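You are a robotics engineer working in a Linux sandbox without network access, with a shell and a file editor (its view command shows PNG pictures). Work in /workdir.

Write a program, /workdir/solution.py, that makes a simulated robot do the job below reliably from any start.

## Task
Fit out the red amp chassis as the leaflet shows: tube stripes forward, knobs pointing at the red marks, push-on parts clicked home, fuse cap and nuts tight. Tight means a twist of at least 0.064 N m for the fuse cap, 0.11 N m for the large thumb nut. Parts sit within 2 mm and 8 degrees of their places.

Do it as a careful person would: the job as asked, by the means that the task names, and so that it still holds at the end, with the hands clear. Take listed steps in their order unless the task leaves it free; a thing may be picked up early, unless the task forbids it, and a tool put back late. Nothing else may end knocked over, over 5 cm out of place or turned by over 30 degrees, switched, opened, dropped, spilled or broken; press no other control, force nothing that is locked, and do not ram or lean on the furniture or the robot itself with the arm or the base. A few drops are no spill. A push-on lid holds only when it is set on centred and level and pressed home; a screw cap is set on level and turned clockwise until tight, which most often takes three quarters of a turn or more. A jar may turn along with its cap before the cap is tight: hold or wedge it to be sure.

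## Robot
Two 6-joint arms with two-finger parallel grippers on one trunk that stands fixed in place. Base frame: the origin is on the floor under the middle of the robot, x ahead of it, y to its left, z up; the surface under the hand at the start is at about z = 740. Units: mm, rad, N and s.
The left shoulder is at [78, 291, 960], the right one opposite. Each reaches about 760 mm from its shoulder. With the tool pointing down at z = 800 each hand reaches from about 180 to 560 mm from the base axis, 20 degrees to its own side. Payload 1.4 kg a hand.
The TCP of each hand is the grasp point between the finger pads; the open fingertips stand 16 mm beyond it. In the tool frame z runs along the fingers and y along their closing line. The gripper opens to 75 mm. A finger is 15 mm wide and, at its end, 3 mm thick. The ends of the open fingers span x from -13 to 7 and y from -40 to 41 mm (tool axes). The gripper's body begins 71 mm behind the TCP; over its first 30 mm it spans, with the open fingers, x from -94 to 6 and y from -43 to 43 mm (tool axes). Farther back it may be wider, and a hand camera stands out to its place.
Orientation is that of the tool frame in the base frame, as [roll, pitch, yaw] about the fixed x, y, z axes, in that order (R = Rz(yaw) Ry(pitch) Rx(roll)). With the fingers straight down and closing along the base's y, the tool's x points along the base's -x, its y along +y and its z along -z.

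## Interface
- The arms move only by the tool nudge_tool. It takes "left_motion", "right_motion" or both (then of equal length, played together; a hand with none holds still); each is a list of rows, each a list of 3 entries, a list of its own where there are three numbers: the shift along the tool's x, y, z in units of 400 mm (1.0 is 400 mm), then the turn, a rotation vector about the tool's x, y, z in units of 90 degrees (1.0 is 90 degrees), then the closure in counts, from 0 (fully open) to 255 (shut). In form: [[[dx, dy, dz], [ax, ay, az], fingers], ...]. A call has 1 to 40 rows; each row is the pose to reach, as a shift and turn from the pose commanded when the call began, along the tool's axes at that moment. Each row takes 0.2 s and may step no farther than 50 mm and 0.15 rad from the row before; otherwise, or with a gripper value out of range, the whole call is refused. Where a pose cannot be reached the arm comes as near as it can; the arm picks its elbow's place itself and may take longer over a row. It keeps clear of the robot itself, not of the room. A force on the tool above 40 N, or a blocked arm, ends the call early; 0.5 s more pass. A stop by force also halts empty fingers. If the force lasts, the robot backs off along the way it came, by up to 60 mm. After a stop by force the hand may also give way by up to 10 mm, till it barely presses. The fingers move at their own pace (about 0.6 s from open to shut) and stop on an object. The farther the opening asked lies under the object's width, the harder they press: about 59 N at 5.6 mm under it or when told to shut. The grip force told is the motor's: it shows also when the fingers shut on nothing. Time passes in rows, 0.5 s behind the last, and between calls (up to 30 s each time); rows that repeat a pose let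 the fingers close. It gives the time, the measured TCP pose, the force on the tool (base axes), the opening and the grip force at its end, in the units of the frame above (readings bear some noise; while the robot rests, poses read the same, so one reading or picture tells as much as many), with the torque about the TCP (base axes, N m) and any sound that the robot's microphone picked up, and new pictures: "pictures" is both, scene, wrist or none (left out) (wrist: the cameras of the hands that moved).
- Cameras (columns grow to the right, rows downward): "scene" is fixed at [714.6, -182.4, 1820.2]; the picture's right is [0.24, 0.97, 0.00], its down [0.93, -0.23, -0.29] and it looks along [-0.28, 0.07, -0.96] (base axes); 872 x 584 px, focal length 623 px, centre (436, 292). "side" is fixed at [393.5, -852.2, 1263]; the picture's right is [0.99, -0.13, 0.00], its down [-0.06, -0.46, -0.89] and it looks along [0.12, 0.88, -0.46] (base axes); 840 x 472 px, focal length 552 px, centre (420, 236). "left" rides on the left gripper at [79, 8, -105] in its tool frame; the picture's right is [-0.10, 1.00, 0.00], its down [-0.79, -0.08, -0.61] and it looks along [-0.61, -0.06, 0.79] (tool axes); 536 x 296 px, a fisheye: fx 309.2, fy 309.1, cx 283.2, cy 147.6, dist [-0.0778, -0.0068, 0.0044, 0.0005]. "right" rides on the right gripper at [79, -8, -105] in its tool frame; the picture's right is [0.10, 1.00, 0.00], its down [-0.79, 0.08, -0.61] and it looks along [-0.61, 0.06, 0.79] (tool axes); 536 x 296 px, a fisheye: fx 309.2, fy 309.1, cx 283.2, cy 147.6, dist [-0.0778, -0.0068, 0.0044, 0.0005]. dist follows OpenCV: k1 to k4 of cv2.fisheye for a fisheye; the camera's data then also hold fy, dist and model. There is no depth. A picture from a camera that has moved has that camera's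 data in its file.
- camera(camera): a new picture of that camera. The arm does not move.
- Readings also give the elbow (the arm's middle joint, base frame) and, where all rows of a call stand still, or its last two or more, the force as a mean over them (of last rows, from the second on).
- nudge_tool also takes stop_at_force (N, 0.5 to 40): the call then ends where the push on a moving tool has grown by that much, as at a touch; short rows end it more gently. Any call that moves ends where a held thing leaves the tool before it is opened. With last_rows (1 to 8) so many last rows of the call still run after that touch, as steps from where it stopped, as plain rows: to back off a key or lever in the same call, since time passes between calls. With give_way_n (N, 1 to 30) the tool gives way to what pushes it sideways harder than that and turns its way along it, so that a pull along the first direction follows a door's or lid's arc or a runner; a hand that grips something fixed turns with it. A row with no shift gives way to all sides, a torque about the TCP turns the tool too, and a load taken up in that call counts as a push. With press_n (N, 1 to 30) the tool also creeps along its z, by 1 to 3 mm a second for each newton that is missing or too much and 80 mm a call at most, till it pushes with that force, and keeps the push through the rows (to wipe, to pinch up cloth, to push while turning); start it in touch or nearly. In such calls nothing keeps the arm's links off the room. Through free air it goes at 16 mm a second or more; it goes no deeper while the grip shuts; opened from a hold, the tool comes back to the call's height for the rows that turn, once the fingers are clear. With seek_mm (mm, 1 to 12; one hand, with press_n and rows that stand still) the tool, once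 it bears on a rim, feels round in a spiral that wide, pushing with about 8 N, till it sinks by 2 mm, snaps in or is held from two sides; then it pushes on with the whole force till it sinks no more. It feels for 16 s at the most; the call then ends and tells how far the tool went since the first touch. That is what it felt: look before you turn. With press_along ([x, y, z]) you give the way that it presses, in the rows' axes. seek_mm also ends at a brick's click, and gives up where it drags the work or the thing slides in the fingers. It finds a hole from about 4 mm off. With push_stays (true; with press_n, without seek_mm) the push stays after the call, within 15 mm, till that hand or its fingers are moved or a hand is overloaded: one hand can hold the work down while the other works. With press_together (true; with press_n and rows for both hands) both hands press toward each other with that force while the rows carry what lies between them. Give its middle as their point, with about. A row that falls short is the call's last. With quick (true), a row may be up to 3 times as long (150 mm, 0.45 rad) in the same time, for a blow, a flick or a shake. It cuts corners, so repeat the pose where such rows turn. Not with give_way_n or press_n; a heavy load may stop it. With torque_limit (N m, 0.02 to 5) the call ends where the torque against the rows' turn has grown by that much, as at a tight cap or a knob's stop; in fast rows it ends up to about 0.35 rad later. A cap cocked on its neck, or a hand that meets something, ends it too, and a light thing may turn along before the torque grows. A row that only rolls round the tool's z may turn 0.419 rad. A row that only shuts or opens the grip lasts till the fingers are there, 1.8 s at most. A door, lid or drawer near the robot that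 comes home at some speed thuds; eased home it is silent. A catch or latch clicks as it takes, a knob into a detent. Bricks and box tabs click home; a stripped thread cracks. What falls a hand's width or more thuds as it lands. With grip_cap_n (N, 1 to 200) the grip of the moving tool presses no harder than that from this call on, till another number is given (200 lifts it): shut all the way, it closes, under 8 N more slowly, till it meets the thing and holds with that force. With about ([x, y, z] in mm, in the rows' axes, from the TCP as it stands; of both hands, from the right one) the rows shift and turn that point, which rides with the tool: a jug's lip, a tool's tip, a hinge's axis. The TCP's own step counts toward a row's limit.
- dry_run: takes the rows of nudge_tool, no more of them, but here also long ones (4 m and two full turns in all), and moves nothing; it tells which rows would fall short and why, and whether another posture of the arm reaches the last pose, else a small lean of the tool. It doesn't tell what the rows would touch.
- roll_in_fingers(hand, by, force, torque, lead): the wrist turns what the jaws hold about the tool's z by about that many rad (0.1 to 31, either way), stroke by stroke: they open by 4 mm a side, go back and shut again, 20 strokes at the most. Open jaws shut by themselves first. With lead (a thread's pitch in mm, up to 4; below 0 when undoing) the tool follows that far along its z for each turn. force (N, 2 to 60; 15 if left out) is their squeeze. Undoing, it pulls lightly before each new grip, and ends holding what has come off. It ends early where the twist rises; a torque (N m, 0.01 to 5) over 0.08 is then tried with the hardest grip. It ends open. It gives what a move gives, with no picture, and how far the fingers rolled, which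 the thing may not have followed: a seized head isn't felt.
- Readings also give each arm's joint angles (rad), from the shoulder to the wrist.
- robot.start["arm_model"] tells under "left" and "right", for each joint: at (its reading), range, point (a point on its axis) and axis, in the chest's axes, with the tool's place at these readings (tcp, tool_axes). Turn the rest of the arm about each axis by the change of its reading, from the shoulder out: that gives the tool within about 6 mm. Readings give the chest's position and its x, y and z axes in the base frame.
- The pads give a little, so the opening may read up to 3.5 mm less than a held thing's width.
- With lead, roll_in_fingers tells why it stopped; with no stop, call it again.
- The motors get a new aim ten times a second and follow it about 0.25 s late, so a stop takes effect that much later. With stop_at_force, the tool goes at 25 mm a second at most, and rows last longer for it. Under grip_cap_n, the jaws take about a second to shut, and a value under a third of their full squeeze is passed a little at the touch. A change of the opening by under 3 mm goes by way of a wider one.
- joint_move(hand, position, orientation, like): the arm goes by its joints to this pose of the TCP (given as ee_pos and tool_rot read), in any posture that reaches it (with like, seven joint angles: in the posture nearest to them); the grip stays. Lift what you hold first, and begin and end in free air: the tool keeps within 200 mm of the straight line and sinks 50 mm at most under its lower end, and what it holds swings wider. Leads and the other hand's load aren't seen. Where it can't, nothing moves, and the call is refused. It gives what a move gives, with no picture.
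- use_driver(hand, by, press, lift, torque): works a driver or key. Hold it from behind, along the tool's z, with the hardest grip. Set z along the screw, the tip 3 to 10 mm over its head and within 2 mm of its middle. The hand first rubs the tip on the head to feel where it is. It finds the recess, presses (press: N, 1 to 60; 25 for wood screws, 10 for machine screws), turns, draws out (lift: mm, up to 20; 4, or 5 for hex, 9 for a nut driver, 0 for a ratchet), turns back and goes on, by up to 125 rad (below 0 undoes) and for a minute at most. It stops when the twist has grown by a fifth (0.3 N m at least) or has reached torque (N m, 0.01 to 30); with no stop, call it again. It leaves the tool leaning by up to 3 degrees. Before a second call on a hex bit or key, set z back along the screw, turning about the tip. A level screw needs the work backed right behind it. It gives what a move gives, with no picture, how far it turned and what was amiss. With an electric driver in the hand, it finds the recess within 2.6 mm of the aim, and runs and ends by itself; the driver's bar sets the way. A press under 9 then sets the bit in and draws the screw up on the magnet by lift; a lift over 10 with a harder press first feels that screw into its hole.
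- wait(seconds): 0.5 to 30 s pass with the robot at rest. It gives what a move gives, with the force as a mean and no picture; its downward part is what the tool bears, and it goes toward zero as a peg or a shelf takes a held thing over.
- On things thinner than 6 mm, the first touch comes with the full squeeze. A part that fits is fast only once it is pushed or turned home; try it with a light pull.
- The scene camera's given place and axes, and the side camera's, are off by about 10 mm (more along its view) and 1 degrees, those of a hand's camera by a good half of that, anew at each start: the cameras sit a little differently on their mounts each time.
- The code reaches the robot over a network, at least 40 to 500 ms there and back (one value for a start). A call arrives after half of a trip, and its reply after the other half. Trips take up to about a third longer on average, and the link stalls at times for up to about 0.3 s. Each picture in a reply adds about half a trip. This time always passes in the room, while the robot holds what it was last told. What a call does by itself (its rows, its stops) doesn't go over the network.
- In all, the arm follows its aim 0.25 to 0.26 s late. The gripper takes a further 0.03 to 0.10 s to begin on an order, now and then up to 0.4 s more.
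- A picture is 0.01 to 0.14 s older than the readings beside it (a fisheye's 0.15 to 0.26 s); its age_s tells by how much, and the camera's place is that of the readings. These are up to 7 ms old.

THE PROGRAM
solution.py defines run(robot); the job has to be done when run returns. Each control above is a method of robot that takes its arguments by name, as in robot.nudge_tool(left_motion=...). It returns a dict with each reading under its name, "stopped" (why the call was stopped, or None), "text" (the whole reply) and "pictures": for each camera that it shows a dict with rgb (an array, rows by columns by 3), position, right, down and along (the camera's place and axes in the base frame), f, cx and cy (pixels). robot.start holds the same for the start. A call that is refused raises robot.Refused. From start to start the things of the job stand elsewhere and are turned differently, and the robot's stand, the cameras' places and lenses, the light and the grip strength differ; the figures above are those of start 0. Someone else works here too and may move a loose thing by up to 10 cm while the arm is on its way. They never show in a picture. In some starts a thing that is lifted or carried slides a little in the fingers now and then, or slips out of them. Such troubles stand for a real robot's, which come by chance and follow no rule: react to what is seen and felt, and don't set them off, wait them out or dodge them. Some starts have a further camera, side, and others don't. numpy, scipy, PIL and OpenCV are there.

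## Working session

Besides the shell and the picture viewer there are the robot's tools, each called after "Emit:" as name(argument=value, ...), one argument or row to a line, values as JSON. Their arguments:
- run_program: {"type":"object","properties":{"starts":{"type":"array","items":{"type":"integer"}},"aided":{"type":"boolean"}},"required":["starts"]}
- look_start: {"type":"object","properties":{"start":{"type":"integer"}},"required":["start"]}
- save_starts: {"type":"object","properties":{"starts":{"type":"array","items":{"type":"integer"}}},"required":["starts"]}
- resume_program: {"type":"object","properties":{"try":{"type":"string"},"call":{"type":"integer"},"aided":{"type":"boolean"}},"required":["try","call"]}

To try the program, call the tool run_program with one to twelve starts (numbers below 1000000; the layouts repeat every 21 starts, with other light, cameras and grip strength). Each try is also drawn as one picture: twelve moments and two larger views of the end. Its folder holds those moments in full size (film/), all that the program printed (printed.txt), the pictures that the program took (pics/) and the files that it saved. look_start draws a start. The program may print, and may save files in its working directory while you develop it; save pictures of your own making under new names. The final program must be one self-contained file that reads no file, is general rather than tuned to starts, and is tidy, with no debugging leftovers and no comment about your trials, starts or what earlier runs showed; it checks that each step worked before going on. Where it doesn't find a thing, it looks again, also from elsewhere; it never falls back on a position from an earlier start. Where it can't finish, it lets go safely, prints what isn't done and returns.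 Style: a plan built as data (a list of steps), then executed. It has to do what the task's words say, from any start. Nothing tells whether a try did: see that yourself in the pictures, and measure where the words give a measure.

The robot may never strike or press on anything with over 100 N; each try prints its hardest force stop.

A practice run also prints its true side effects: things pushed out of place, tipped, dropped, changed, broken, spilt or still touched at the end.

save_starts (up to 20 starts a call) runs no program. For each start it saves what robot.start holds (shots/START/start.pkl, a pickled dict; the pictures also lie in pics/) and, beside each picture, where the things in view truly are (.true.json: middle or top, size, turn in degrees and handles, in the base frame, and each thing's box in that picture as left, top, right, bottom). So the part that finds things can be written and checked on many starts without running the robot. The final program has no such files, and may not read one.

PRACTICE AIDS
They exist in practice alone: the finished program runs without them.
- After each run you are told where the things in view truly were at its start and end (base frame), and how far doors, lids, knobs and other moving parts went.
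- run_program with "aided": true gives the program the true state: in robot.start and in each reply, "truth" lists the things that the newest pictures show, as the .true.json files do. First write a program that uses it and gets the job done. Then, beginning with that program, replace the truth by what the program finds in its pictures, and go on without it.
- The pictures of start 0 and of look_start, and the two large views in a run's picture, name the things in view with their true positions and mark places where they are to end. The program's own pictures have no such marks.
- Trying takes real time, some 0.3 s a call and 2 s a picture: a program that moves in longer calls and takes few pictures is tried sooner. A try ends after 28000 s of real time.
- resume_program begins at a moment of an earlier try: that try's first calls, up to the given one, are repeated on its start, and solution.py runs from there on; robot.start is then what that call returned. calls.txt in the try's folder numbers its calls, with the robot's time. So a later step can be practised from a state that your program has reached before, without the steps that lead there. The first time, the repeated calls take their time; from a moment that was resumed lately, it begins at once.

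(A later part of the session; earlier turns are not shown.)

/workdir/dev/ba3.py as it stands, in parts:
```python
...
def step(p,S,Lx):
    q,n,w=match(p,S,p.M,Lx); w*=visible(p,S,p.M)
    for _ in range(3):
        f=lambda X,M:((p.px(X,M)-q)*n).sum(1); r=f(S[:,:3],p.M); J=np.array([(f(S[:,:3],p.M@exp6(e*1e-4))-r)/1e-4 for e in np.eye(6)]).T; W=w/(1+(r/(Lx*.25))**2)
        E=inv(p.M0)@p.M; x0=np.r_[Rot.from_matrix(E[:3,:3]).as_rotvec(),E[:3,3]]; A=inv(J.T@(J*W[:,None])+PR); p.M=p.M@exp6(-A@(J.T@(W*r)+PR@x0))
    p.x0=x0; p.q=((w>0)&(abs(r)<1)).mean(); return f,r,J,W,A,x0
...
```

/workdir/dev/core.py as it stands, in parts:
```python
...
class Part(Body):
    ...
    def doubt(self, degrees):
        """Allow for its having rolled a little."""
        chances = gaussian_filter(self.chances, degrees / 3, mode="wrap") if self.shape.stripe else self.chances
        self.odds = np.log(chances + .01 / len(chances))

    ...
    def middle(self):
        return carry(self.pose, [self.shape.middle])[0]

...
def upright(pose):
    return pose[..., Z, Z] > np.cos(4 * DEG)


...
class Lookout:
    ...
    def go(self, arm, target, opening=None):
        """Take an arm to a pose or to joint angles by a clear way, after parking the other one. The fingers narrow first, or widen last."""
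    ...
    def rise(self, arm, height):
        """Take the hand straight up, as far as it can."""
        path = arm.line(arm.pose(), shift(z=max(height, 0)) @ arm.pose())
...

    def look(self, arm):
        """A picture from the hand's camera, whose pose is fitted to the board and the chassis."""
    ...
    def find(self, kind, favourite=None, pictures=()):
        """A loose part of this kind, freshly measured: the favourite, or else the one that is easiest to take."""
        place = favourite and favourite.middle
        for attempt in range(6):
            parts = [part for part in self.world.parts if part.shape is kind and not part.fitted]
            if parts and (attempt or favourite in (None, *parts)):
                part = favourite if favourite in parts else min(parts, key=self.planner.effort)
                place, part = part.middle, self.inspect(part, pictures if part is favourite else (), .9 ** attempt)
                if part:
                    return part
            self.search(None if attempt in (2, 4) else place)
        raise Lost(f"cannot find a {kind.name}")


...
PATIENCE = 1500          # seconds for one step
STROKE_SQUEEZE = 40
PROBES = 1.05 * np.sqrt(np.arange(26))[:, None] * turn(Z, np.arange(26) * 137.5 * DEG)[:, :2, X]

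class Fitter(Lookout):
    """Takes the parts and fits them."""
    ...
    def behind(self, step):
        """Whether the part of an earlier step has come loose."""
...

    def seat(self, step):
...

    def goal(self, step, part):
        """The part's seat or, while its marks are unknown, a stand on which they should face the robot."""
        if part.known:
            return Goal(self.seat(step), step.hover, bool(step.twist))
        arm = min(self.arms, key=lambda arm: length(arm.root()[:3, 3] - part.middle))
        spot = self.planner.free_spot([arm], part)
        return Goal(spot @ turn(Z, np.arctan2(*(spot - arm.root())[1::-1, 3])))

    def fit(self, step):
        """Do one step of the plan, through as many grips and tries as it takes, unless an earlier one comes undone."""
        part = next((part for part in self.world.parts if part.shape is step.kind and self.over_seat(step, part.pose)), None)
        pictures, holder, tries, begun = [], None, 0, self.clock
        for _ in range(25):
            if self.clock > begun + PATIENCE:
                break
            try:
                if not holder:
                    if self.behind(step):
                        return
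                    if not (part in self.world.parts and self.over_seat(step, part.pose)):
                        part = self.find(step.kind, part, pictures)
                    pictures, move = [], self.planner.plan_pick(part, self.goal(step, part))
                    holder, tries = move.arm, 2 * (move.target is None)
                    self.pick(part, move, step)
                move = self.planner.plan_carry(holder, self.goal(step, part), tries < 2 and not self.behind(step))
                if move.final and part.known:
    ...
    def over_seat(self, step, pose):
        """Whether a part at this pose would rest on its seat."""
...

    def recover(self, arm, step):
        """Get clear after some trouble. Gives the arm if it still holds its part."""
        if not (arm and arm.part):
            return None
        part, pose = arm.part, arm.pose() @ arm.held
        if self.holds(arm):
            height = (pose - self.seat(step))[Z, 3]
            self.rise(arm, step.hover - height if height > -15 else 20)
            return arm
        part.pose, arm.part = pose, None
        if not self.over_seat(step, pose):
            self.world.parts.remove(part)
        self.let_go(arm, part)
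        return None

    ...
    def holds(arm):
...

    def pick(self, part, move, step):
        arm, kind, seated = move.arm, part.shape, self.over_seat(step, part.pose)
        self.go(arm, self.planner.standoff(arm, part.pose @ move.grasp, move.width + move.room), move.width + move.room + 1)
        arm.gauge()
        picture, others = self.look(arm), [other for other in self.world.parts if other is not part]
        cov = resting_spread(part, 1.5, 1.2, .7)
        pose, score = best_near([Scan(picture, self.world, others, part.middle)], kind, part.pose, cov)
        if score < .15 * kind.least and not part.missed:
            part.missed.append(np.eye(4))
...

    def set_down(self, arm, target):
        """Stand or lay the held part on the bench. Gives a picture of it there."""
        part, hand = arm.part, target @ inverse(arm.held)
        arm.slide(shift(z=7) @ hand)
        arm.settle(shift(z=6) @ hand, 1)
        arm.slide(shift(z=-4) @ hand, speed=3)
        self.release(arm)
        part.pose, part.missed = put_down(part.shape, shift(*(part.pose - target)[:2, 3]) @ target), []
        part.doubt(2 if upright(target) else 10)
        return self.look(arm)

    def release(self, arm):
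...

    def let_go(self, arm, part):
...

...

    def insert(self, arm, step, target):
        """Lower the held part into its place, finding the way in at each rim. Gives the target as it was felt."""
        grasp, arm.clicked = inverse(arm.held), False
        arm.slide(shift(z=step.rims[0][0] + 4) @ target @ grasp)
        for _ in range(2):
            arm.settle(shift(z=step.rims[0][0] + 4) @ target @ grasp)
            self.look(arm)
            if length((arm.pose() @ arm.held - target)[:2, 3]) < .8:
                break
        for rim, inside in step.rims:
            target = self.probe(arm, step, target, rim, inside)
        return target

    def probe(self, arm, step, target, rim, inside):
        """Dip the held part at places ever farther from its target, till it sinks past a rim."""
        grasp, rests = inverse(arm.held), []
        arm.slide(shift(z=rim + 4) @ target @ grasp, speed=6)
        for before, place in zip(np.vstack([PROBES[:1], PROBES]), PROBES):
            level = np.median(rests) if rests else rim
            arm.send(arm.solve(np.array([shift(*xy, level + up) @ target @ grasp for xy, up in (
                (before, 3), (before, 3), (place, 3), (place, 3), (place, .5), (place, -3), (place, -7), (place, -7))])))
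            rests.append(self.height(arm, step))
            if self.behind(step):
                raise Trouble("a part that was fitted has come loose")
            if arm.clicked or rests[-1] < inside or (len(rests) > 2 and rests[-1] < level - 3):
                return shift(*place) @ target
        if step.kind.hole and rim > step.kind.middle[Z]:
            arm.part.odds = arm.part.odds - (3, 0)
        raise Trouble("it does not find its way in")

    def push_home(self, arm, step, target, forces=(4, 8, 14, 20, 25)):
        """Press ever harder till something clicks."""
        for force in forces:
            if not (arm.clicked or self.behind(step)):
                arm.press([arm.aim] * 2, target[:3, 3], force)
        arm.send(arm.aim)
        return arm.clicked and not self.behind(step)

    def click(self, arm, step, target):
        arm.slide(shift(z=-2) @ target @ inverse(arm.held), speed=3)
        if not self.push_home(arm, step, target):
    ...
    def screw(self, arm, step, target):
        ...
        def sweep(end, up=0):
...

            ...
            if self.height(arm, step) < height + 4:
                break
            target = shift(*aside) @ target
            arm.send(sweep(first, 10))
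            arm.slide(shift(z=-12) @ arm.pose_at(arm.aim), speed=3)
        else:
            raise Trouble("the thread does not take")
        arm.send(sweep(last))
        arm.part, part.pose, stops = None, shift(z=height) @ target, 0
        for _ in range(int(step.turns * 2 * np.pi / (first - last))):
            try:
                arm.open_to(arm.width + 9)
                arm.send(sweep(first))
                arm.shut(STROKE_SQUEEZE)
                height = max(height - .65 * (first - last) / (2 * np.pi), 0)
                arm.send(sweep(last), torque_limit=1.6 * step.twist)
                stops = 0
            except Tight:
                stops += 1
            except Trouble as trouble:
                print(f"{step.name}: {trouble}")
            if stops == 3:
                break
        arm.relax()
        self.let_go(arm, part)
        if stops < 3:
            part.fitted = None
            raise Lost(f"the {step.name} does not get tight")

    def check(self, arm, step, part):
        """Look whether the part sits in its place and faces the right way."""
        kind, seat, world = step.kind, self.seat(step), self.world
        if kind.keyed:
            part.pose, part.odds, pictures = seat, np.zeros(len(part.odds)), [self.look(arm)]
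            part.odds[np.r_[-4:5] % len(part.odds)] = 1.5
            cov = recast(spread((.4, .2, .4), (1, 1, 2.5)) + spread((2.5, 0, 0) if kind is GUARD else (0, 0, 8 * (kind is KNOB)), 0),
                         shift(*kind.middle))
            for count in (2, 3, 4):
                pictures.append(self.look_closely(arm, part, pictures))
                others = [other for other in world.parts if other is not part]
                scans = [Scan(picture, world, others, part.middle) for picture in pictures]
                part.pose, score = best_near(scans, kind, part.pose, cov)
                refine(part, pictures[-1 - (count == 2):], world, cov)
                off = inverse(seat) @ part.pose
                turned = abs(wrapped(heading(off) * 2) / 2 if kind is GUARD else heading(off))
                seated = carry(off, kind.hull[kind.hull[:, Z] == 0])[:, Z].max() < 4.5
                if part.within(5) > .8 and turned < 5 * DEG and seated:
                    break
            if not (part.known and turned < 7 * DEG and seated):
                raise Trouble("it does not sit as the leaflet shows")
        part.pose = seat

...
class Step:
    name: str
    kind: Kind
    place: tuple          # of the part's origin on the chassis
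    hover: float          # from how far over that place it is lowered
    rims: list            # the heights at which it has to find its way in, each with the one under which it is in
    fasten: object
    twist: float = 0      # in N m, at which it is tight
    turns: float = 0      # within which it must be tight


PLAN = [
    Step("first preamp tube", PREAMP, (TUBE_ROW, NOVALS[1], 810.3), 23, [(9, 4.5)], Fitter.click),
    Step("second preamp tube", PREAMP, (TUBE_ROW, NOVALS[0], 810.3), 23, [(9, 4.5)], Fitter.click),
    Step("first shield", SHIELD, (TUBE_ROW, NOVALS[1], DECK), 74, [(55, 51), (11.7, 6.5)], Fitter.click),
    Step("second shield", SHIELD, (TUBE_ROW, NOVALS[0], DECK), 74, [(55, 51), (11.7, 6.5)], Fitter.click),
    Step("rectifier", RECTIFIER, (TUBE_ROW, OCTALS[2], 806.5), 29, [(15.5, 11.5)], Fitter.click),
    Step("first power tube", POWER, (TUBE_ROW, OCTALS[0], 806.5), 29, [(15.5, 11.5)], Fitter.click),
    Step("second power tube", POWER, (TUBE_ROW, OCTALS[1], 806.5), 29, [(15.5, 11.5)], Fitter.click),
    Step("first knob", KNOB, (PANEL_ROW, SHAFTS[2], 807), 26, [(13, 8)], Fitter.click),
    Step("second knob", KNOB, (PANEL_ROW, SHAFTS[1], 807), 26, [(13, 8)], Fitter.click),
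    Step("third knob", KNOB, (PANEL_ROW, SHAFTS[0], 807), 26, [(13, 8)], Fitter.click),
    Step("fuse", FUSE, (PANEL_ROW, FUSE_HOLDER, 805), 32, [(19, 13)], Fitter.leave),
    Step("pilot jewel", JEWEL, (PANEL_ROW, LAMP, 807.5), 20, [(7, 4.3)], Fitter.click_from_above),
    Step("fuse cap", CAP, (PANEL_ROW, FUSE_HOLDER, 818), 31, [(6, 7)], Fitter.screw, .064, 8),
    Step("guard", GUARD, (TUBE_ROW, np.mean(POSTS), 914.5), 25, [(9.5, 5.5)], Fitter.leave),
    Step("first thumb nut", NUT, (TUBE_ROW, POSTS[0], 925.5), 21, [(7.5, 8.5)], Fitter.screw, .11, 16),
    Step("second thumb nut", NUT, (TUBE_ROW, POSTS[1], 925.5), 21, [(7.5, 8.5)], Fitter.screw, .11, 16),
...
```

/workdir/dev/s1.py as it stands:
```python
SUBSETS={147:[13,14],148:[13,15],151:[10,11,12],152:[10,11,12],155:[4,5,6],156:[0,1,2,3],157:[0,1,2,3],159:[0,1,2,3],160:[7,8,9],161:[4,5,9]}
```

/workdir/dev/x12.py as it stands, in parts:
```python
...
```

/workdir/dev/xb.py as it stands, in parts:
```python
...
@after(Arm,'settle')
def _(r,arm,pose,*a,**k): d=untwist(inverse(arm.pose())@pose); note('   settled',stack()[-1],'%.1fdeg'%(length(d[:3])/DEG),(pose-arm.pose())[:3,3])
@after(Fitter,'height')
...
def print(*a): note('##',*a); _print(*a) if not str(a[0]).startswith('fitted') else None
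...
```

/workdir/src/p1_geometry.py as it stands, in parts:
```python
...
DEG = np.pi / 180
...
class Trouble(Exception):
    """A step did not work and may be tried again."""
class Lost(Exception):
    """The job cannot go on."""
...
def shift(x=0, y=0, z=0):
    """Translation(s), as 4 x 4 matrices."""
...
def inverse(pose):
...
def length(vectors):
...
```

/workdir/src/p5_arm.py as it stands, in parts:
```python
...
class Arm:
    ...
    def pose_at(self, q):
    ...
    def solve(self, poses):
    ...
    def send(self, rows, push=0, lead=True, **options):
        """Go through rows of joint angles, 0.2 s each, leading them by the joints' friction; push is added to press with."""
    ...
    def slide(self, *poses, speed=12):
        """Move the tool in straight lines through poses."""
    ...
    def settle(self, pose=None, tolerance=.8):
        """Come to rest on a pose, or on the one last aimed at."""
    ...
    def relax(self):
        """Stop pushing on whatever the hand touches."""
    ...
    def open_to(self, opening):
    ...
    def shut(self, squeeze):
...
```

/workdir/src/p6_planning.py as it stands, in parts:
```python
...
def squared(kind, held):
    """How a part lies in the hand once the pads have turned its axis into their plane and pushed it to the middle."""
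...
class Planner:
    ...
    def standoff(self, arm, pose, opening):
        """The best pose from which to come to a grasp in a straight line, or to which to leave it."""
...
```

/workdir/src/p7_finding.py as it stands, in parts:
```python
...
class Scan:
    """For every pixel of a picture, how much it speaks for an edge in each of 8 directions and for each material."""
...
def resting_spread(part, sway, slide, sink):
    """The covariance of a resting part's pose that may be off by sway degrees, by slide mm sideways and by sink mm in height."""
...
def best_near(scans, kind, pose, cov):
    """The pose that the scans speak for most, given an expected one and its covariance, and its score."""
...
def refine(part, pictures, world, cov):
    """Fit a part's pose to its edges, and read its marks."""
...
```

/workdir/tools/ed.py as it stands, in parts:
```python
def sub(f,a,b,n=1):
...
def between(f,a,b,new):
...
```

```bash
cd /workdir && cat > /tmp/e1.py <<'EOF'
from ed import *
sub('p9','''        pictures, holder, tries, begun = [], None, 0, self.clock
        for _ in range(25):
            if self.clock > begun + PATIENCE:
                break
            try:
                if not holder:
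''','''        pictures, holder, tries, troubled, begun = [], None, 0, False, self.clock
        for _ in range(25):
            if self.clock > begun + PATIENCE:
                break
            try:
                if troubled:
                    holder, troubled = self.recover(holder, step), False
                if not holder:
''')
sub('p9','''                if part:
                    part.fitted = None
                holder = self.recover(holder, step)
''','''                troubled = True
                if part:
                    part.fitted = None
''')
sub('p9','''            height = (pose - self.seat(step))[Z, 3]
            self.rise(arm, step.hover - height if height > -15 else 20)
            return arm
        part.pose, arm.part = pose, None
''','''            height = (pose - self.seat(step))[Z, 3]
            if self.lifts(arm, step.hover - height if height > -15 else 20):
                return arm
        part.pose, arm.part = pose, None
''')
between('p9','    def pick(self, part, move, step):','    def set_down(','''    def lifts(self, arm, height):
        """Take the held part up. Gives whether it came along."""
        self.rise(arm, height)
        if (arm.pose_at(arm.aim) - arm.pose())[Z, 3] < 12:
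            return True
        arm.relax()
        return False

    def pick(self, part, move, step):
        arm, kind, seated = move.arm, part.shape, self.over_seat(step, part.pose)
        part.missed = [*part.missed, part.pose @ move.grasp]
        self.go(arm, self.planner.standoff(arm, part.pose @ move.grasp, move.width + move.room), move.width + move.room + 1)
        arm.settle(tolerance=3)
        picture, others = self.look(arm), [other for other in self.world.parts if other is not part]
        cov = resting_spread(part, 1.5, 1.2, .7)
        pose, score = best_near([Scan(picture, self.world, others, part.middle)], kind, part.pose, cov)
        if score < .15 * kind.least and len(part.missed) == 1:
            raise Trouble("it is no longer where it was")
        part.pose = pose
        refine(part, [picture], self.world, cov)
        hand, arm.width = part.pose @ move.grasp, move.width
        arm.slide(hand)
        arm.settle(hand)
        arm.shut(kind.squeeze if upright(part.pose) or kind.extent > 35 else GENTLE_SQUEEZE)
        if self.holds(arm) and arm.opening < move.width + 3:
            arm.part, arm.held, arm.taken = part, squared(kind, inverse(arm.pose()) @ part.pose), part.pose
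            arm.width = min(move.width, arm.opening + 2)
            part.doubt(2 if upright(part.pose) else 6)
            part.latched = seated
            lifted, part.latched = self.lifts(arm, step.hover if seated else 30), False
            if lifted:
                part.missed.pop()
                return
            arm.part = None
        self.let_go(arm, part)
        raise Trouble("it did not come up in the fingers")

    def hover(self, arm, target, height):
        """Bring the held part over a target, and look where the hand has got to."""
        self.go(arm, shift(z=height) @ target @ inverse(arm.held))
        if not self.holds(arm):
            raise Trouble("it has slipped out of the fingers")
        arm.settle(tolerance=3)
        self.look(arm)

''')
between('p9','    def insert(self, arm, step, target):','    def push_home(','''    def insert(self, arm, step, target):
        """Lower the held part into its place, finding the way in at each rim. Gives the target as it was felt."""
        grasp, arm.clicked = inverse(arm.held), False
        if not upright(arm.taken):
            arm.shut(step.kind.squeeze)
        arm.slide(shift(z=step.rims[0][0] + 4) @ target @ grasp)
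        for _ in range(2):
            arm.settle(shift(z=step.rims[0][0] + 4) @ target @ grasp)
            self.look(arm)
            if length((arm.pose() @ arm.held - target)[:2, 3]) < .8:
                break
        for rim, sunk in step.rims:
            target = self.probe(arm, step, target, rim, sunk)
        return target

    def probe(self, arm, step, target, rim, sunk):
        """Dip the held part at places ever farther from its target, till it sinks past a rim."""
        grasp, rests = inverse(arm.held), []

        def dip(before, place):
            level = np.median(rests) if rests else rim
            bottom = min(level - 7, sunk - 3)
            stops = [(before, level + 3)] * 2 + [(place, height) for height in (level + 3, level + 3, level + .5, level - 3, bottom, bottom)]
            arm.send(arm.solve(np.array([shift(*xy, height) @ target @ grasp for xy, height in stops])))
            if self.behind(step):
                raise Trouble("a part that was fitted has come loose")
            return self.height(arm, step)

        arm.slide(shift(z=rim + 4) @ target @ grasp, speed=6)
        for before, place in zip(np.vstack([PROBES[:1], PROBES]), PROBES):
            rests.append(dip(before, place))
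            if arm.clicked or rests[-1] < sunk:
                return shift(*place) @ target
            if len(rests) >= 7 and np.ptp(rests) > (rim - sunk) / 2:
                deepest = PROBES[:len(rests)][np.array(rests) < min(rests) + np.ptp(rests) / 4].mean(0)
                dip(place, deepest)
                return shift(*deepest) @ target
        if step.kind.hole and rim > step.kind.middle[Z]:
            arm.part.odds = arm.part.odds - (3, 0)
        raise Trouble("it does not find its way in")

''')
sub('p9','''speed=3)
        self.release(arm)

    def screw(''','''speed=3)
        if self.height(arm, step) > step.rims[0][1]:
            raise Trouble("it does not go down into its place")
        self.release(arm)

    def screw(''')
between('p9','        arm.part, part.pose, stops = None','    def check(','''        arm.part, part.pose, stops = None, shift(z=height) @ target, 0
        strokes = step.turns * 2 * np.pi / (first - last)
        for count in range(1, int(2.5 * strokes) + 3):
            try:
                arm.open_to(arm.width + 9)
                arm.send(sweep(first))
                arm.shut(STROKE_SQUEEZE)
                height = max(height - .65 * (first - last) / (2 * np.pi), 0)
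                arm.send(sweep(last), **{"torque_limit": TIGHT} if count > strokes else {})
                stops = 0
            except Tight:
                stops += 1
            except Trouble as trouble:
                print(f"{step.name}: {trouble}")
            if stops == 2:
                break
        arm.relax()
        self.let_go(arm, part)
        if stops < 2:
            part.fitted = None
            raise Lost(f"the {step.name} does not get tight")

''')
sub('p9','''STROKE_SQUEEZE = 40
''','''GENTLE_SQUEEZE, STROKE_SQUEEZE = 15, 33
TIGHT = .18              # N m: well over what the cap and the nuts need
''')
sub('p9','turned < 5 * DEG and seated:','turned < 4 * DEG and seated:')
sub('p9','part.known and turned < 7 * DEG and seated','part.known and turned < 5.5 * DEG and seated')
sub('p9','''    twist: float = 0      # in N m, at which it is tight
    turns: float = 0      # within which it must be tight
''','''    turns: float = 0      # that its thread takes
''')
sub('p9','bool(step.twist)','bool(step.turns)')
sub('p9','[(9, 4.5)]','[(9, 3.8)]',0)
sub('p9','[(55, 51), (11.7, 6.5)]','[(55, 47), (11.7, 4)]',0)
sub('p9','[(15.5, 11.5)]','[(15.5, 8.4)]',0)
sub('p9','[(13, 8)]','[(13, 5.5)]',0)
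sub('p9','[(19, 13)]','[(19, 14)]')
sub('p9','[(7, 4.3)]','[(7, 3)]')
sub('p9','[(6, 7)], Fitter.screw, .064, 8)','[(6, 4)], Fitter.screw, 3)')
sub('p9','[(9.5, 5.5)]','[(9.5, 5)]')
sub('p9','[(7.5, 8.5)], Fitter.screw, .11, 16)','[(7.5, 6)], Fitter.screw, 6.2)',0)
s=open('dev/xb.py').read()
import re
s=re.sub(r"@after\(Arm,'gauge'\)\n.*\n","",s)
s=s.replace("def _(r,arm,pose,*a,**k): d=untwist","def _(r,arm,pose=None,*a,**k): pose=arm.pose_at(arm.aim) if pose is None else pose; d=untwist")
open('dev/xb.py','w').write(s)
EOF
PYTHONPATH=tools python3 /tmp/e1.py && python3 tools/build.py dev/xb.py dev/x12.py dev/s1.py; cat src/p7_finding.py
```

```text
# ---------------------------------------------------------------- finding the parts

COARSE, FINE = 0, 1
WOOD_OVER_BOARD = np.float32([.54, .39, .11])
TINT_BINS = np.array([(-1.8, .15, 22), (-1.5, .05, 52), (-.5, .07, 38)])
BENCH = (-256, 256), (-544, 544)
TILE, CELL = 32, 4
SCALE = 1.1


def solid_corners(solid):
    x, y, z, half_x, half_y, radius, half_z = solid
    rim = radius * spokes(10)[:, :2] if radius else grid(np.linspace(-half_x, half_x, 4), np.linspace(-half_y, half_y, 4))
    return np.vstack([np.c_[rim, np.full(len(rim), way * half_z)] for way in (-1, 1)]) + (x, y, z)


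def footprint(picture, bodies, margin=1, above=-np.inf):
    """The pixels that some bodies cover, or those of their solids that reach above a height."""
    mask = np.zeros(picture.rgb.shape[:2], np.uint8)
    for body in bodies:
        seen = inverse(picture.pose) @ body.pose
        for solid in body.shape.solids:
            if body.pose[Z, 3] + solid[2] + solid[6] < above:
                continue
            corners = carry(seen, solid_corners(solid))
            corners = corners[corners[:, Z] > 10]
            if len(corners) > 2:
                cv2.fillConvexPoly(mask, cv2.convexHull(np.round(picture.project(corners)).astype(np.int32)), 1)
    return cv2.dilate(mask, np.ones((2 * margin + 1,) * 2, np.uint8)) > 0


class Scan:
    """For every pixel of a picture, how much it speaks for an edge in each of 8 directions and for each material."""

    def __init__(self, picture, world, known=(), focus=None):
        """Known parts and the fixtures do not count; with a focus, only where they stand before that place."""
        if focus is not None:
            picture = picture.shrunk(min(1, SCALE * length(focus - picture.pose[:3, 3]) / picture.focal))
        self.picture, self.fixtures = picture, Solids([world.board, world.chassis])
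        height, width = picture.rgb.shape[:2]
        rough = grid(np.arange(-1, height / 4 + 1), np.arange(-1, width / 4 + 1))[:, ::-1] * 4 + 1.5

        def enlarged(values):
            values = values.reshape(-1, int(np.ceil(width / 4)) + 2, values.shape[-1]).astype(np.float32)
            return cv2.resize(values, None, fx=4, fy=4)[4:height + 4, 4:width + 4]

        floor = enlarged(picture.hits(rough, BOARD))
        board = on_board(floor)
        wood = ~board & (np.abs(floor[..., X]) < 250) & (np.abs(floor[..., Y]) < 600)
        unknown = (picture.covered == 0) & ~footprint(picture, [world.chassis, *world.others, *known], 2)
        backdrop, unknown = footprint(picture, [world.board]), unknown & ~footprint(picture, [world.board], above=800)
        tints = self.tints(board & unknown & ~backdrop, wood & unknown & ~backdrop)
        materials = self.material_layers(tints, board & unknown & ~backdrop, board)
        if focus is not None:
            eye = picture.pose[:3, 3]
            points = eye + picture.rays(rough) * (length(focus - eye) - 10)
            unknown = (picture.covered == 0) & (enlarged(Solids([world.chassis, *world.others, *known]).block(points, eye)[:, None]) < .1)
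            unknown &= ~footprint(picture, [part for part in known if length(part.middle - focus) < 60], 2)
        wooden = (tints[..., 1] > .22) & (tints[..., 2] > .3)
        unknown &= ~(footprint(picture, [world.board], 2) & (cv2.dilate(np.uint8(wooden), np.ones((3, 3))) > 0))
        leads = (tints[..., 1] > 1) | (tints[..., 1:] < -.2).all(-1)
        unknown &= ~(wood & (cv2.dilate(np.uint8(leads), np.ones((5, 5))) > 0))
        layers = self.edge_layers(unknown) + materials
        disc = cv2.getStructuringElement(cv2.MORPH_ELLIPSE, (5, 5) if picture.fisheye else (3, 3))
        self.maps = np.zeros((2, len(layers), height, width), np.int8)
        for k, layer in enumerate(layers):
            for level, spreaded in ((COARSE, cv2.dilate(layer, disc) if k < 8 else layer), (FINE, layer)):
                chance = .12 + cv2.blur(spreaded, (21, 21)) if k < 8 else 0
                self.maps[level, k] = np.clip(spreaded - chance, -1, 1) * 100
        seam = cv2.morphologyEx(np.uint8(board | (floor[..., X] < TABLE_EDGE)), cv2.MORPH_GRADIENT, disc) > 0
        self.maps[:, :, seam] = np.minimum(self.maps[:, :, seam], 10)
        self.maps *= unknown

    def edge_layers(self, unknown):
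        across, down = (cv2.Sobel(self.picture.sharp, -1, *order) / 8 for order in ((1, 0), (0, 1)))
        xx, yy, xy = (across * across).sum(-1), (down * down).sum(-1), (across * down).sum(-1)
        strength = np.sqrt(xx + yy)
        noise = np.percentile(strength[unknown], 30) if unknown.any() else 1
        ridge = (strength / (cv2.dilate(strength, np.ones((3, 3))) + .008 + noise)) ** 2
        doubled = np.arctan2(-2 * xy, yy - xx)
        return [(ridge * np.maximum(np.cos(doubled - np.float32(k * np.pi / 4)), 0) ** 2).astype(np.float32) for k in range(8)]

    def tints(self, board, wood):
        floor = np.vstack([self.picture.sharp[board], self.picture.sharp[wood] - WOOD_OVER_BOARD, tone([COLOURS["board"]])])
        red, green, blue = np.moveaxis(self.picture.sharp - np.median(floor, 0), -1, 0)
        return np.stack([(red + green + blue) / 3, red - green, green - blue], -1)

    def material_layers(self, tints, board, over_board):
        first, step, count = TINT_BINS.T
        shape = tuple(count.astype(int))
        bins = np.ravel_multi_index(np.moveaxis(((tints - first) / step).astype(int), -1, 0), shape, mode="clip")
        usual = [gaussian_filter(np.bincount(bins[region], minlength=np.prod(shape)).reshape(shape) / (region.sum() + 1), .8)
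                 for region in (board, ~over_board & (self.picture.covered == 0))]
        usual = np.reshape(usual, (2, -1)) + 1e-5
        centres, layers = (grid(*map(np.arange, shape)) + .5) * step + first, []
        for mean, deviation in MATERIALS.values():
            likely = np.exp(-(((centres - mean) / deviation) ** 2).sum(-1) / 2) * np.prod(step / deviation) / 15.75
            layers.append((np.minimum(np.log(.35 + .65 * likely / usual), 2) / 2).astype(np.float32)[1 - over_board, bins])
        light = self.picture.sharp.mean(-1)
        return layers + [np.minimum(2.6 * cv2.morphologyEx(light, cv2.MORPH_TOPHAT, np.ones((5, 5))) - .3, 1)]

    def explain(self, body):
        """Let the pixels of a body count no longer."""
        self.maps[:, :, footprint(self.picture, [body])] = 0

    def score(self, kind, poses, offsets, level):
        """The evidence for a kind of part at each pose, moved by each offset."""
        picture, count = self.picture, 56 + 90 * (kind is GUARD)
        middles = carry(poses, [kind.middle])
        local = carry(inverse(picture.pose), middles[:, 0])
        centres = picture.project(local)
        scores = np.zeros((len(poses), offsets.shape[-2]), np.float32)
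        near = np.flatnonzero((np.abs(centres - picture.size / 2) < picture.size / 2 + 15).all(-1) & (local[:, Z] > 40)
                              & ((length(local) < 520) | (not picture.fisheye)))
        if not len(near):
            return scores
        seen = (inverse(picture.pose) @ poses[near]).astype(np.float32)
        points, directions, sizes, materials = kind.features(inverse(seen)[:, :3, 3])
        scale = np.minimum(picture.focal / length(local[near]), 1.6)[:, None]
        weights = np.cumsum(sizes * np.where(materials == EDGE, scale / 4, scale ** 2 / 50) + 1e-6, 1)
        rows = np.arange(len(near))[:, None]
        chosen = np.searchsorted((weights / weights[:, -1:] + rows).ravel(), (np.arange(count) + .5) / count + rows) - rows * len(materials)
        points, directions, materials = carry(seen, points[rows, chosen]), directions[rows, chosen], materials[chosen]
        pixels = picture.project(points)
        ahead = picture.project(points + directions @ np.swapaxes(seen[:, :3, :3], 1, 2)) - pixels
        layers = np.where(materials == EDGE, np.round(np.arctan2(ahead[..., 1], ahead[..., 0]) * 8 / np.pi).astype(int) % 8,
                          8 + materials)
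        _, height, width = self.maps[level].shape
        index = (layers * height * width + np.round(pixels).astype(int) @ (1, width)).astype(np.int32)
        index[((pixels < 0) | (pixels > picture.size - 1)).any(-1)] = 2 ** 30
        moves = picture.pixels(middles[near] + np.broadcast_to(offsets, scores.shape + (3,))[near]) - centres[near, None]
        moves = (np.round(moves).astype(int) @ (1, width)).astype(np.int32)
        self.maps[level, -1, -1, -1] = 0
        values = self.maps[level].take(index[:, :, None] + moves[:, None], mode="clip")
        scores[near] = values.sum(1, dtype=np.int16) * weights[:, -1:] / (100 * count)
        return scores


def total_score(scans, kind, poses, offsets=np.zeros((1, 3)), level=FINE):
    offsets = np.broadcast_to(offsets, (len(poses),) + offsets.shape[-2:])
    return np.vstack([sum(scan.score(kind, poses[k:k + 400], offsets[k:k + 400], level) for scan in scans)
                      for k in range(0, len(poses), 400)])


def attitudes(kind, leaning):
    """The ways in which a part may stand or lie, or a small one lean, with its middle at the origin."""
    poses = [framed(axes, (0, 0, 0)) for axes in Rotation.random(400, 0).as_matrix() if leaning and kind.extent < 35 and abs(axes[Z, Z]) < .98]
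    for tilt in {*kind.tilts, *kind.rolls}:
        if tilt % 180 == 0:
            headings, spins = [0], np.arange(0, 360, (5 if kind is GUARD else 20) if kind.block else 360)
        else:
            headings, spins = np.arange(0, 360, 15 if kind.height > 50 else 30), kind.rolls.get(tilt, [0])
        poses += [turn(Z, angle * DEG) @ turn(Y, tilt * DEG) @ turn(Z, spin * DEG) for angle in headings for spin in spins]
    return np.array(poses) @ shift(*-kind.middle)


def bench_tiles(centre=None, radius=None):
    """The middles of the squares of the bench, or of those round a place."""
    tiles = grid(*(np.arange(low, high, TILE) + TILE / 2 for low, high in BENCH), [0])
    return tiles if centre is None else tiles[length(tiles[:, :2] - centre[:2]) < radius + TILE / 2]


def promise(scans, tiles):
    """For each material, how strongly the pictures agree on it somewhere over each square."""
    cells = tiles[:, None] + grid(*[np.arange(-14, 15, 4)] * 2, [8, 18, 30])
    cells[..., Z] += floor_under(cells)
    total = np.zeros((len(MATERIALS),) + cells.shape[:2], np.float32)
    for scan in scans:
        picture = scan.picture
        local = carry(inverse(picture.pose), cells)
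        pixels = picture.project(local)
        seen = picture.shows(pixels) & (local[..., Z] > 40) & ((length(local) < 520) | (not picture.fisheye))
        columns, rows = np.round(pixels[seen]).astype(int).T
        for k, layer in enumerate(scan.maps[FINE, 8:-1]):
            total[k, seen] += cv2.blur(layer.astype(np.float32), (5, 5) if picture.fisheye else (3, 3))[rows, columns]
    return total.max(-1)


def polish(scans, kind, poses, rng):
    """Better poses near the given ones, and their scores. Only long parts and toppled knobs may lean."""
    rows, tilts = np.arange(len(poses)), poses[:, Z, Z]
    level_ones = (np.abs(tilts) > .99) | (kind.height < 50 and kind is not KNOB)
    for level, swing, step in ((COARSE, 8, 2.5), (COARSE, 6, 1.5), (FINE, 4, 1.2), (FINE, 2.5, .8), (FINE, 1.5, .7)):
        turns = rng.normal(size=(len(poses), 12, 6)) * swing * DEG * (1, 1, 1, 0, 0, 0) * np.clip(60 / kind.extent, .3, 2)
        turns[:, 0] = turns[level_ones, :, :2] = 0
        middles = shift(*carry(poses, [kind.middle])[:, 0].T)[:, None]
        trials = put_down(kind, about(middles, twist(turns)) @ poses[:, None])
        offsets = grid(*[np.arange(-2, 3) * step] * 2, [0])
        scores = total_score(scans, kind, trials.reshape(-1, 4, 4), offsets, level).reshape(len(poses), 12, -1)
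        scores = (scores - NEVER * (np.abs(trials[..., Z, Z] - tilts[:, None]) > .3)[..., None]).reshape(len(poses), -1)
        trial, offset = np.divmod(scores.argmax(1), len(offsets))
        poses = shift(*offsets[offset].T) @ trials[rows, trial]
    return poses, scores.max(1)


def plausibility(kind, poses, fixtures):
    """How much the evidence for each pose counts: less if it is toppled, and nothing inside a fixture."""
    inside = fixtures.distance(carry(poses, [kind.middle])[:, 0] - (0, 0, 4)) < -1
    return np.where(upright(poses), 1, kind.toppled) * (in_holder(kind, poses) | ~inside)


def candidates(scans, kind, ways, tiles, seeds, rng, count):
    """The likeliest poses of a kind of part on some squares of the bench, and their scores."""
    tiles = tiles + np.outer(floor_under(tiles), (0, 0, 1))
    ways = shift(z=kind.holders[2] * (kind is GUARD) - carry(ways, kind.hull)[..., Z].min(1)) @ ways
    poses = (shift(*tiles.T)[:, None] @ ways).reshape(-1, 4, 4)
    offsets = np.zeros((len(tiles), 1, 3)) + grid(*[np.arange(-TILE / 2, TILE / 2, CELL) + CELL / 2] * 2, [0])
    offsets[..., Z] = floor_under(tiles[:, None] + offsets) - tiles[:, None, Z]
    offsets = np.repeat(offsets, len(ways), 0)
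    scores = total_score(scans, kind, poses, offsets, COARSE)
    poses = shift(*offsets[np.arange(len(poses)), scores.argmax(1)].T) @ poses
    scores, middles, chosen = scores.max(1) * plausibility(kind, poses, scans[0].fixtures), carry(poses, [kind.middle])[:, 0], []
    for _ in range(count):
        best = scores.argmax()
        chosen.append(best)
        apart = length(middles - middles[best])
        alike = (poses[:, :3, Z] @ poses[best, :3, Z] > .7) & ((poses[:, :3, X] @ poses[best, :3, X] > .5) | (not kind.block))
        scores[(apart < kind.height / 4 + 10) & alike] = -NEVER
        scores[apart < 25] *= .85
    seeds = [*seeds, put_down(kind, shift(*middles[chosen[0]]))]
    return polish(scans, kind, np.array([*poses[chosen], *seeds]), rng)


def find_parts(scans, wanted, tiles, guesses, leaning):
    """Explain the pictures by the wanted kinds of part, the clearest first; places where parts were guessed go first."""
    wanted, found, rng = list(wanted), [], np.random.default_rng(0)

    def merit(kind, poses, scores):
        places = np.array([guess.middle for guess in guesses if guess.shape is kind] + [(0, 0, 0)])
        apart = length(carry(poses, [kind.middle]) - places).min(1)
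        return scores * plausibility(kind, poses, scans[0].fixtures) * (1 + .4 * np.exp(-(apart / 9) ** 2))

    for _ in range(4):
        pool, promises = {}, promise(scans, tiles)
        for kind in dict.fromkeys(wanted):
            order = np.argsort(-promises[kind.materials].max(0))[:int(6 + kind.extent // 15) * (1 + wanted.count(kind))]
            seeds = [guess.pose for guess in guesses if guess.shape is kind]
            seeds += [put_down(kind, shift(*place)) for place in kind.holders[0] if length(tiles[:, :2] - place).min() < TILE]
            pool[kind] = candidates(scans, kind, attitudes(kind, leaning), tiles[order], seeds, rng, 4 + 3 * wanted.count(kind))
        fresh = {kind: scores.copy() for kind, (_, scores) in pool.items()}
        before = len(found)
        while pool:
            merits = {kind: merit(kind, *pool[kind]) for kind in pool}
            kind = max(merits, key=lambda kind: merits[kind].max())
            best = merits[kind].argmax()
            pose, score = pool[kind][0][best], pool[kind][1][best]
            if min(score, 2 * merits[kind][best]) < .6 * kind.least or score < .5 * fresh[kind][best]:
                del pool[kind]
                continue
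            found.append(Part(kind, pose, None, score))
            wanted.remove(kind)
            for scan in scans:
                scan.explain(found[-1])
            pool = {kind: (poses, total_score(scans, kind, poses)[:, 0]) for kind, (poses, _) in pool.items() if kind in wanted}
        if not wanted or len(found) == before:
            break
    return found


def resting_spread(part, sway, slide, sink):
    """The covariance of a resting part's pose that may be off by sway degrees, by slide mm sideways and by sink mm in height."""
    lean = .2 if abs(part.pose[Z, Z]) > .999 or levelled(part.shape, part.pose) is not part.pose else .7 * sway
    return recast(spread((lean, lean, sway), (slide, slide, sink)), inverse(part.pose) @ shift(*part.middle))


def best_near(scans, kind, pose, cov):
    """The pose that the scans speak for most, given an expected one and its covariance, and its score."""
    rng, root = np.random.default_rng(0), np.linalg.cholesky(cov)
    draws = np.vstack([np.zeros(6), rng.normal(size=(700, 6))])
    for level, scatter in (COARSE, .5), (COARSE, .3), (FINE, .15), (FINE, 0):
        poses = pose @ twist(draws @ root.T)
        scores = total_score(scans, kind, poses, level=level)[:, 0]
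        order = np.argsort((draws ** 2).sum(1) * kind.least / 20 - scores)[:8]
        draws = np.vstack([draws[order], np.repeat(draws[order], 30, 0) + scatter * rng.normal(size=(240, 6))])
    return poses[order[0]], scores[order[0]]


def refine(part, pictures, world, cov):
    """Fit a part's pose to its edges, and read its marks."""
    part.cov, evidence = cov, 0
    for picture in map(copy.copy, pictures):
        picture.assume(picture.pose, picture.cov + spread(.05, .2))
        adjust(picture, [part], (4, 3, 2, 2), world.hidden)
    for picture in map(copy.copy, pictures if len(part.odds) > 1 else []):
        picture.assume(picture.pose, spread(.05, .7))
        adjust(picture, [Body(part.shape, part.pose, spread(1e-3, 1e-2))], (3, 2, 2))
        evidence = evidence + mark_evidence(part, picture, world)
    part.weigh(evidence)


def mark_places(part, eyes):
    """For each variant, points on a tube's stripe or round a shield's hole and beside them, and how well each eye would see them."""
    kind, poses = part.shape, part.pose @ part.shape.variants
    if kind.hole:
        points, normal = np.array([(kind.hole + out) * spokes(12) + (0, 0, kind.height) for out in (-1.8, 1.8, 5)]), poses[:, :3, Z]
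    else:
        low, high, radius = kind.stripe
        points = np.array([[(-radius * np.cos(angle), radius * np.sin(angle), z) for z in np.linspace(low + 2, high - 2, 12)]
                           for angle in np.array([0, -2.9, 2.9]) / radius])
        normal = -poses[:, :3, X]
    points = carry(poses[:, None], points)
    views = unit(eyes[..., None, :] - points[:, 0].mean(1))
    clarity = np.clip(((views * normal).sum(-1) - (.25 if kind.hole else .45)) / .3, 0, 1)
    return points, clarity * np.clip(views[..., Z] / .4, .3 if kind is PREAMP else 1, 1)


def mark_evidence(part, picture, world):
    """For each variant of a part's pose, the log odds that the picture gives it."""
    eye = picture.pose[:3, 3]
    points, clarity = mark_places(part, eye)
    pixels = picture.pixels(points)
    seen = picture.shows(pixels).all(1) & (clarity > 0)[:, None]
    seen[seen] = ~world.hidden(points[:, 0][seen], eye, part)
    mark, beside, other = np.moveaxis(sample(picture.sharp, pixels).mean(-1), 1, 0)
    contrast = np.abs(mark - beside) - np.abs(other - beside) if part.shape.hole else mark - np.maximum(beside, other)
    contrast = np.sort(np.where(seen, contrast, np.inf), 1)[np.arange(len(seen)), seen.sum(1) // (2 if part.shape.hole else 4)]
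    contrast = np.nan_to_num(contrast, posinf=0) / (.7 if part.shape in (POWER, RECTIFIER) else .2)
    lowest = -1.5 if part.shape.hole else -3
    return clarity * (seen.mean(1) > .4) * np.clip(lowest + (6 - lowest) * contrast, lowest, 6 + np.maximum(contrast, 0))
```

```bash
cd /workdir && (timeout 560 python3 dev/mock.py 3 "[0,2,7,10,11,12,13,14]" 2>&1 | tail -25 | cut -c1-200) 
```

```text
not done []
cpu 340 s, 86 pictures, 426 calls, 995 s, 334 MB
```

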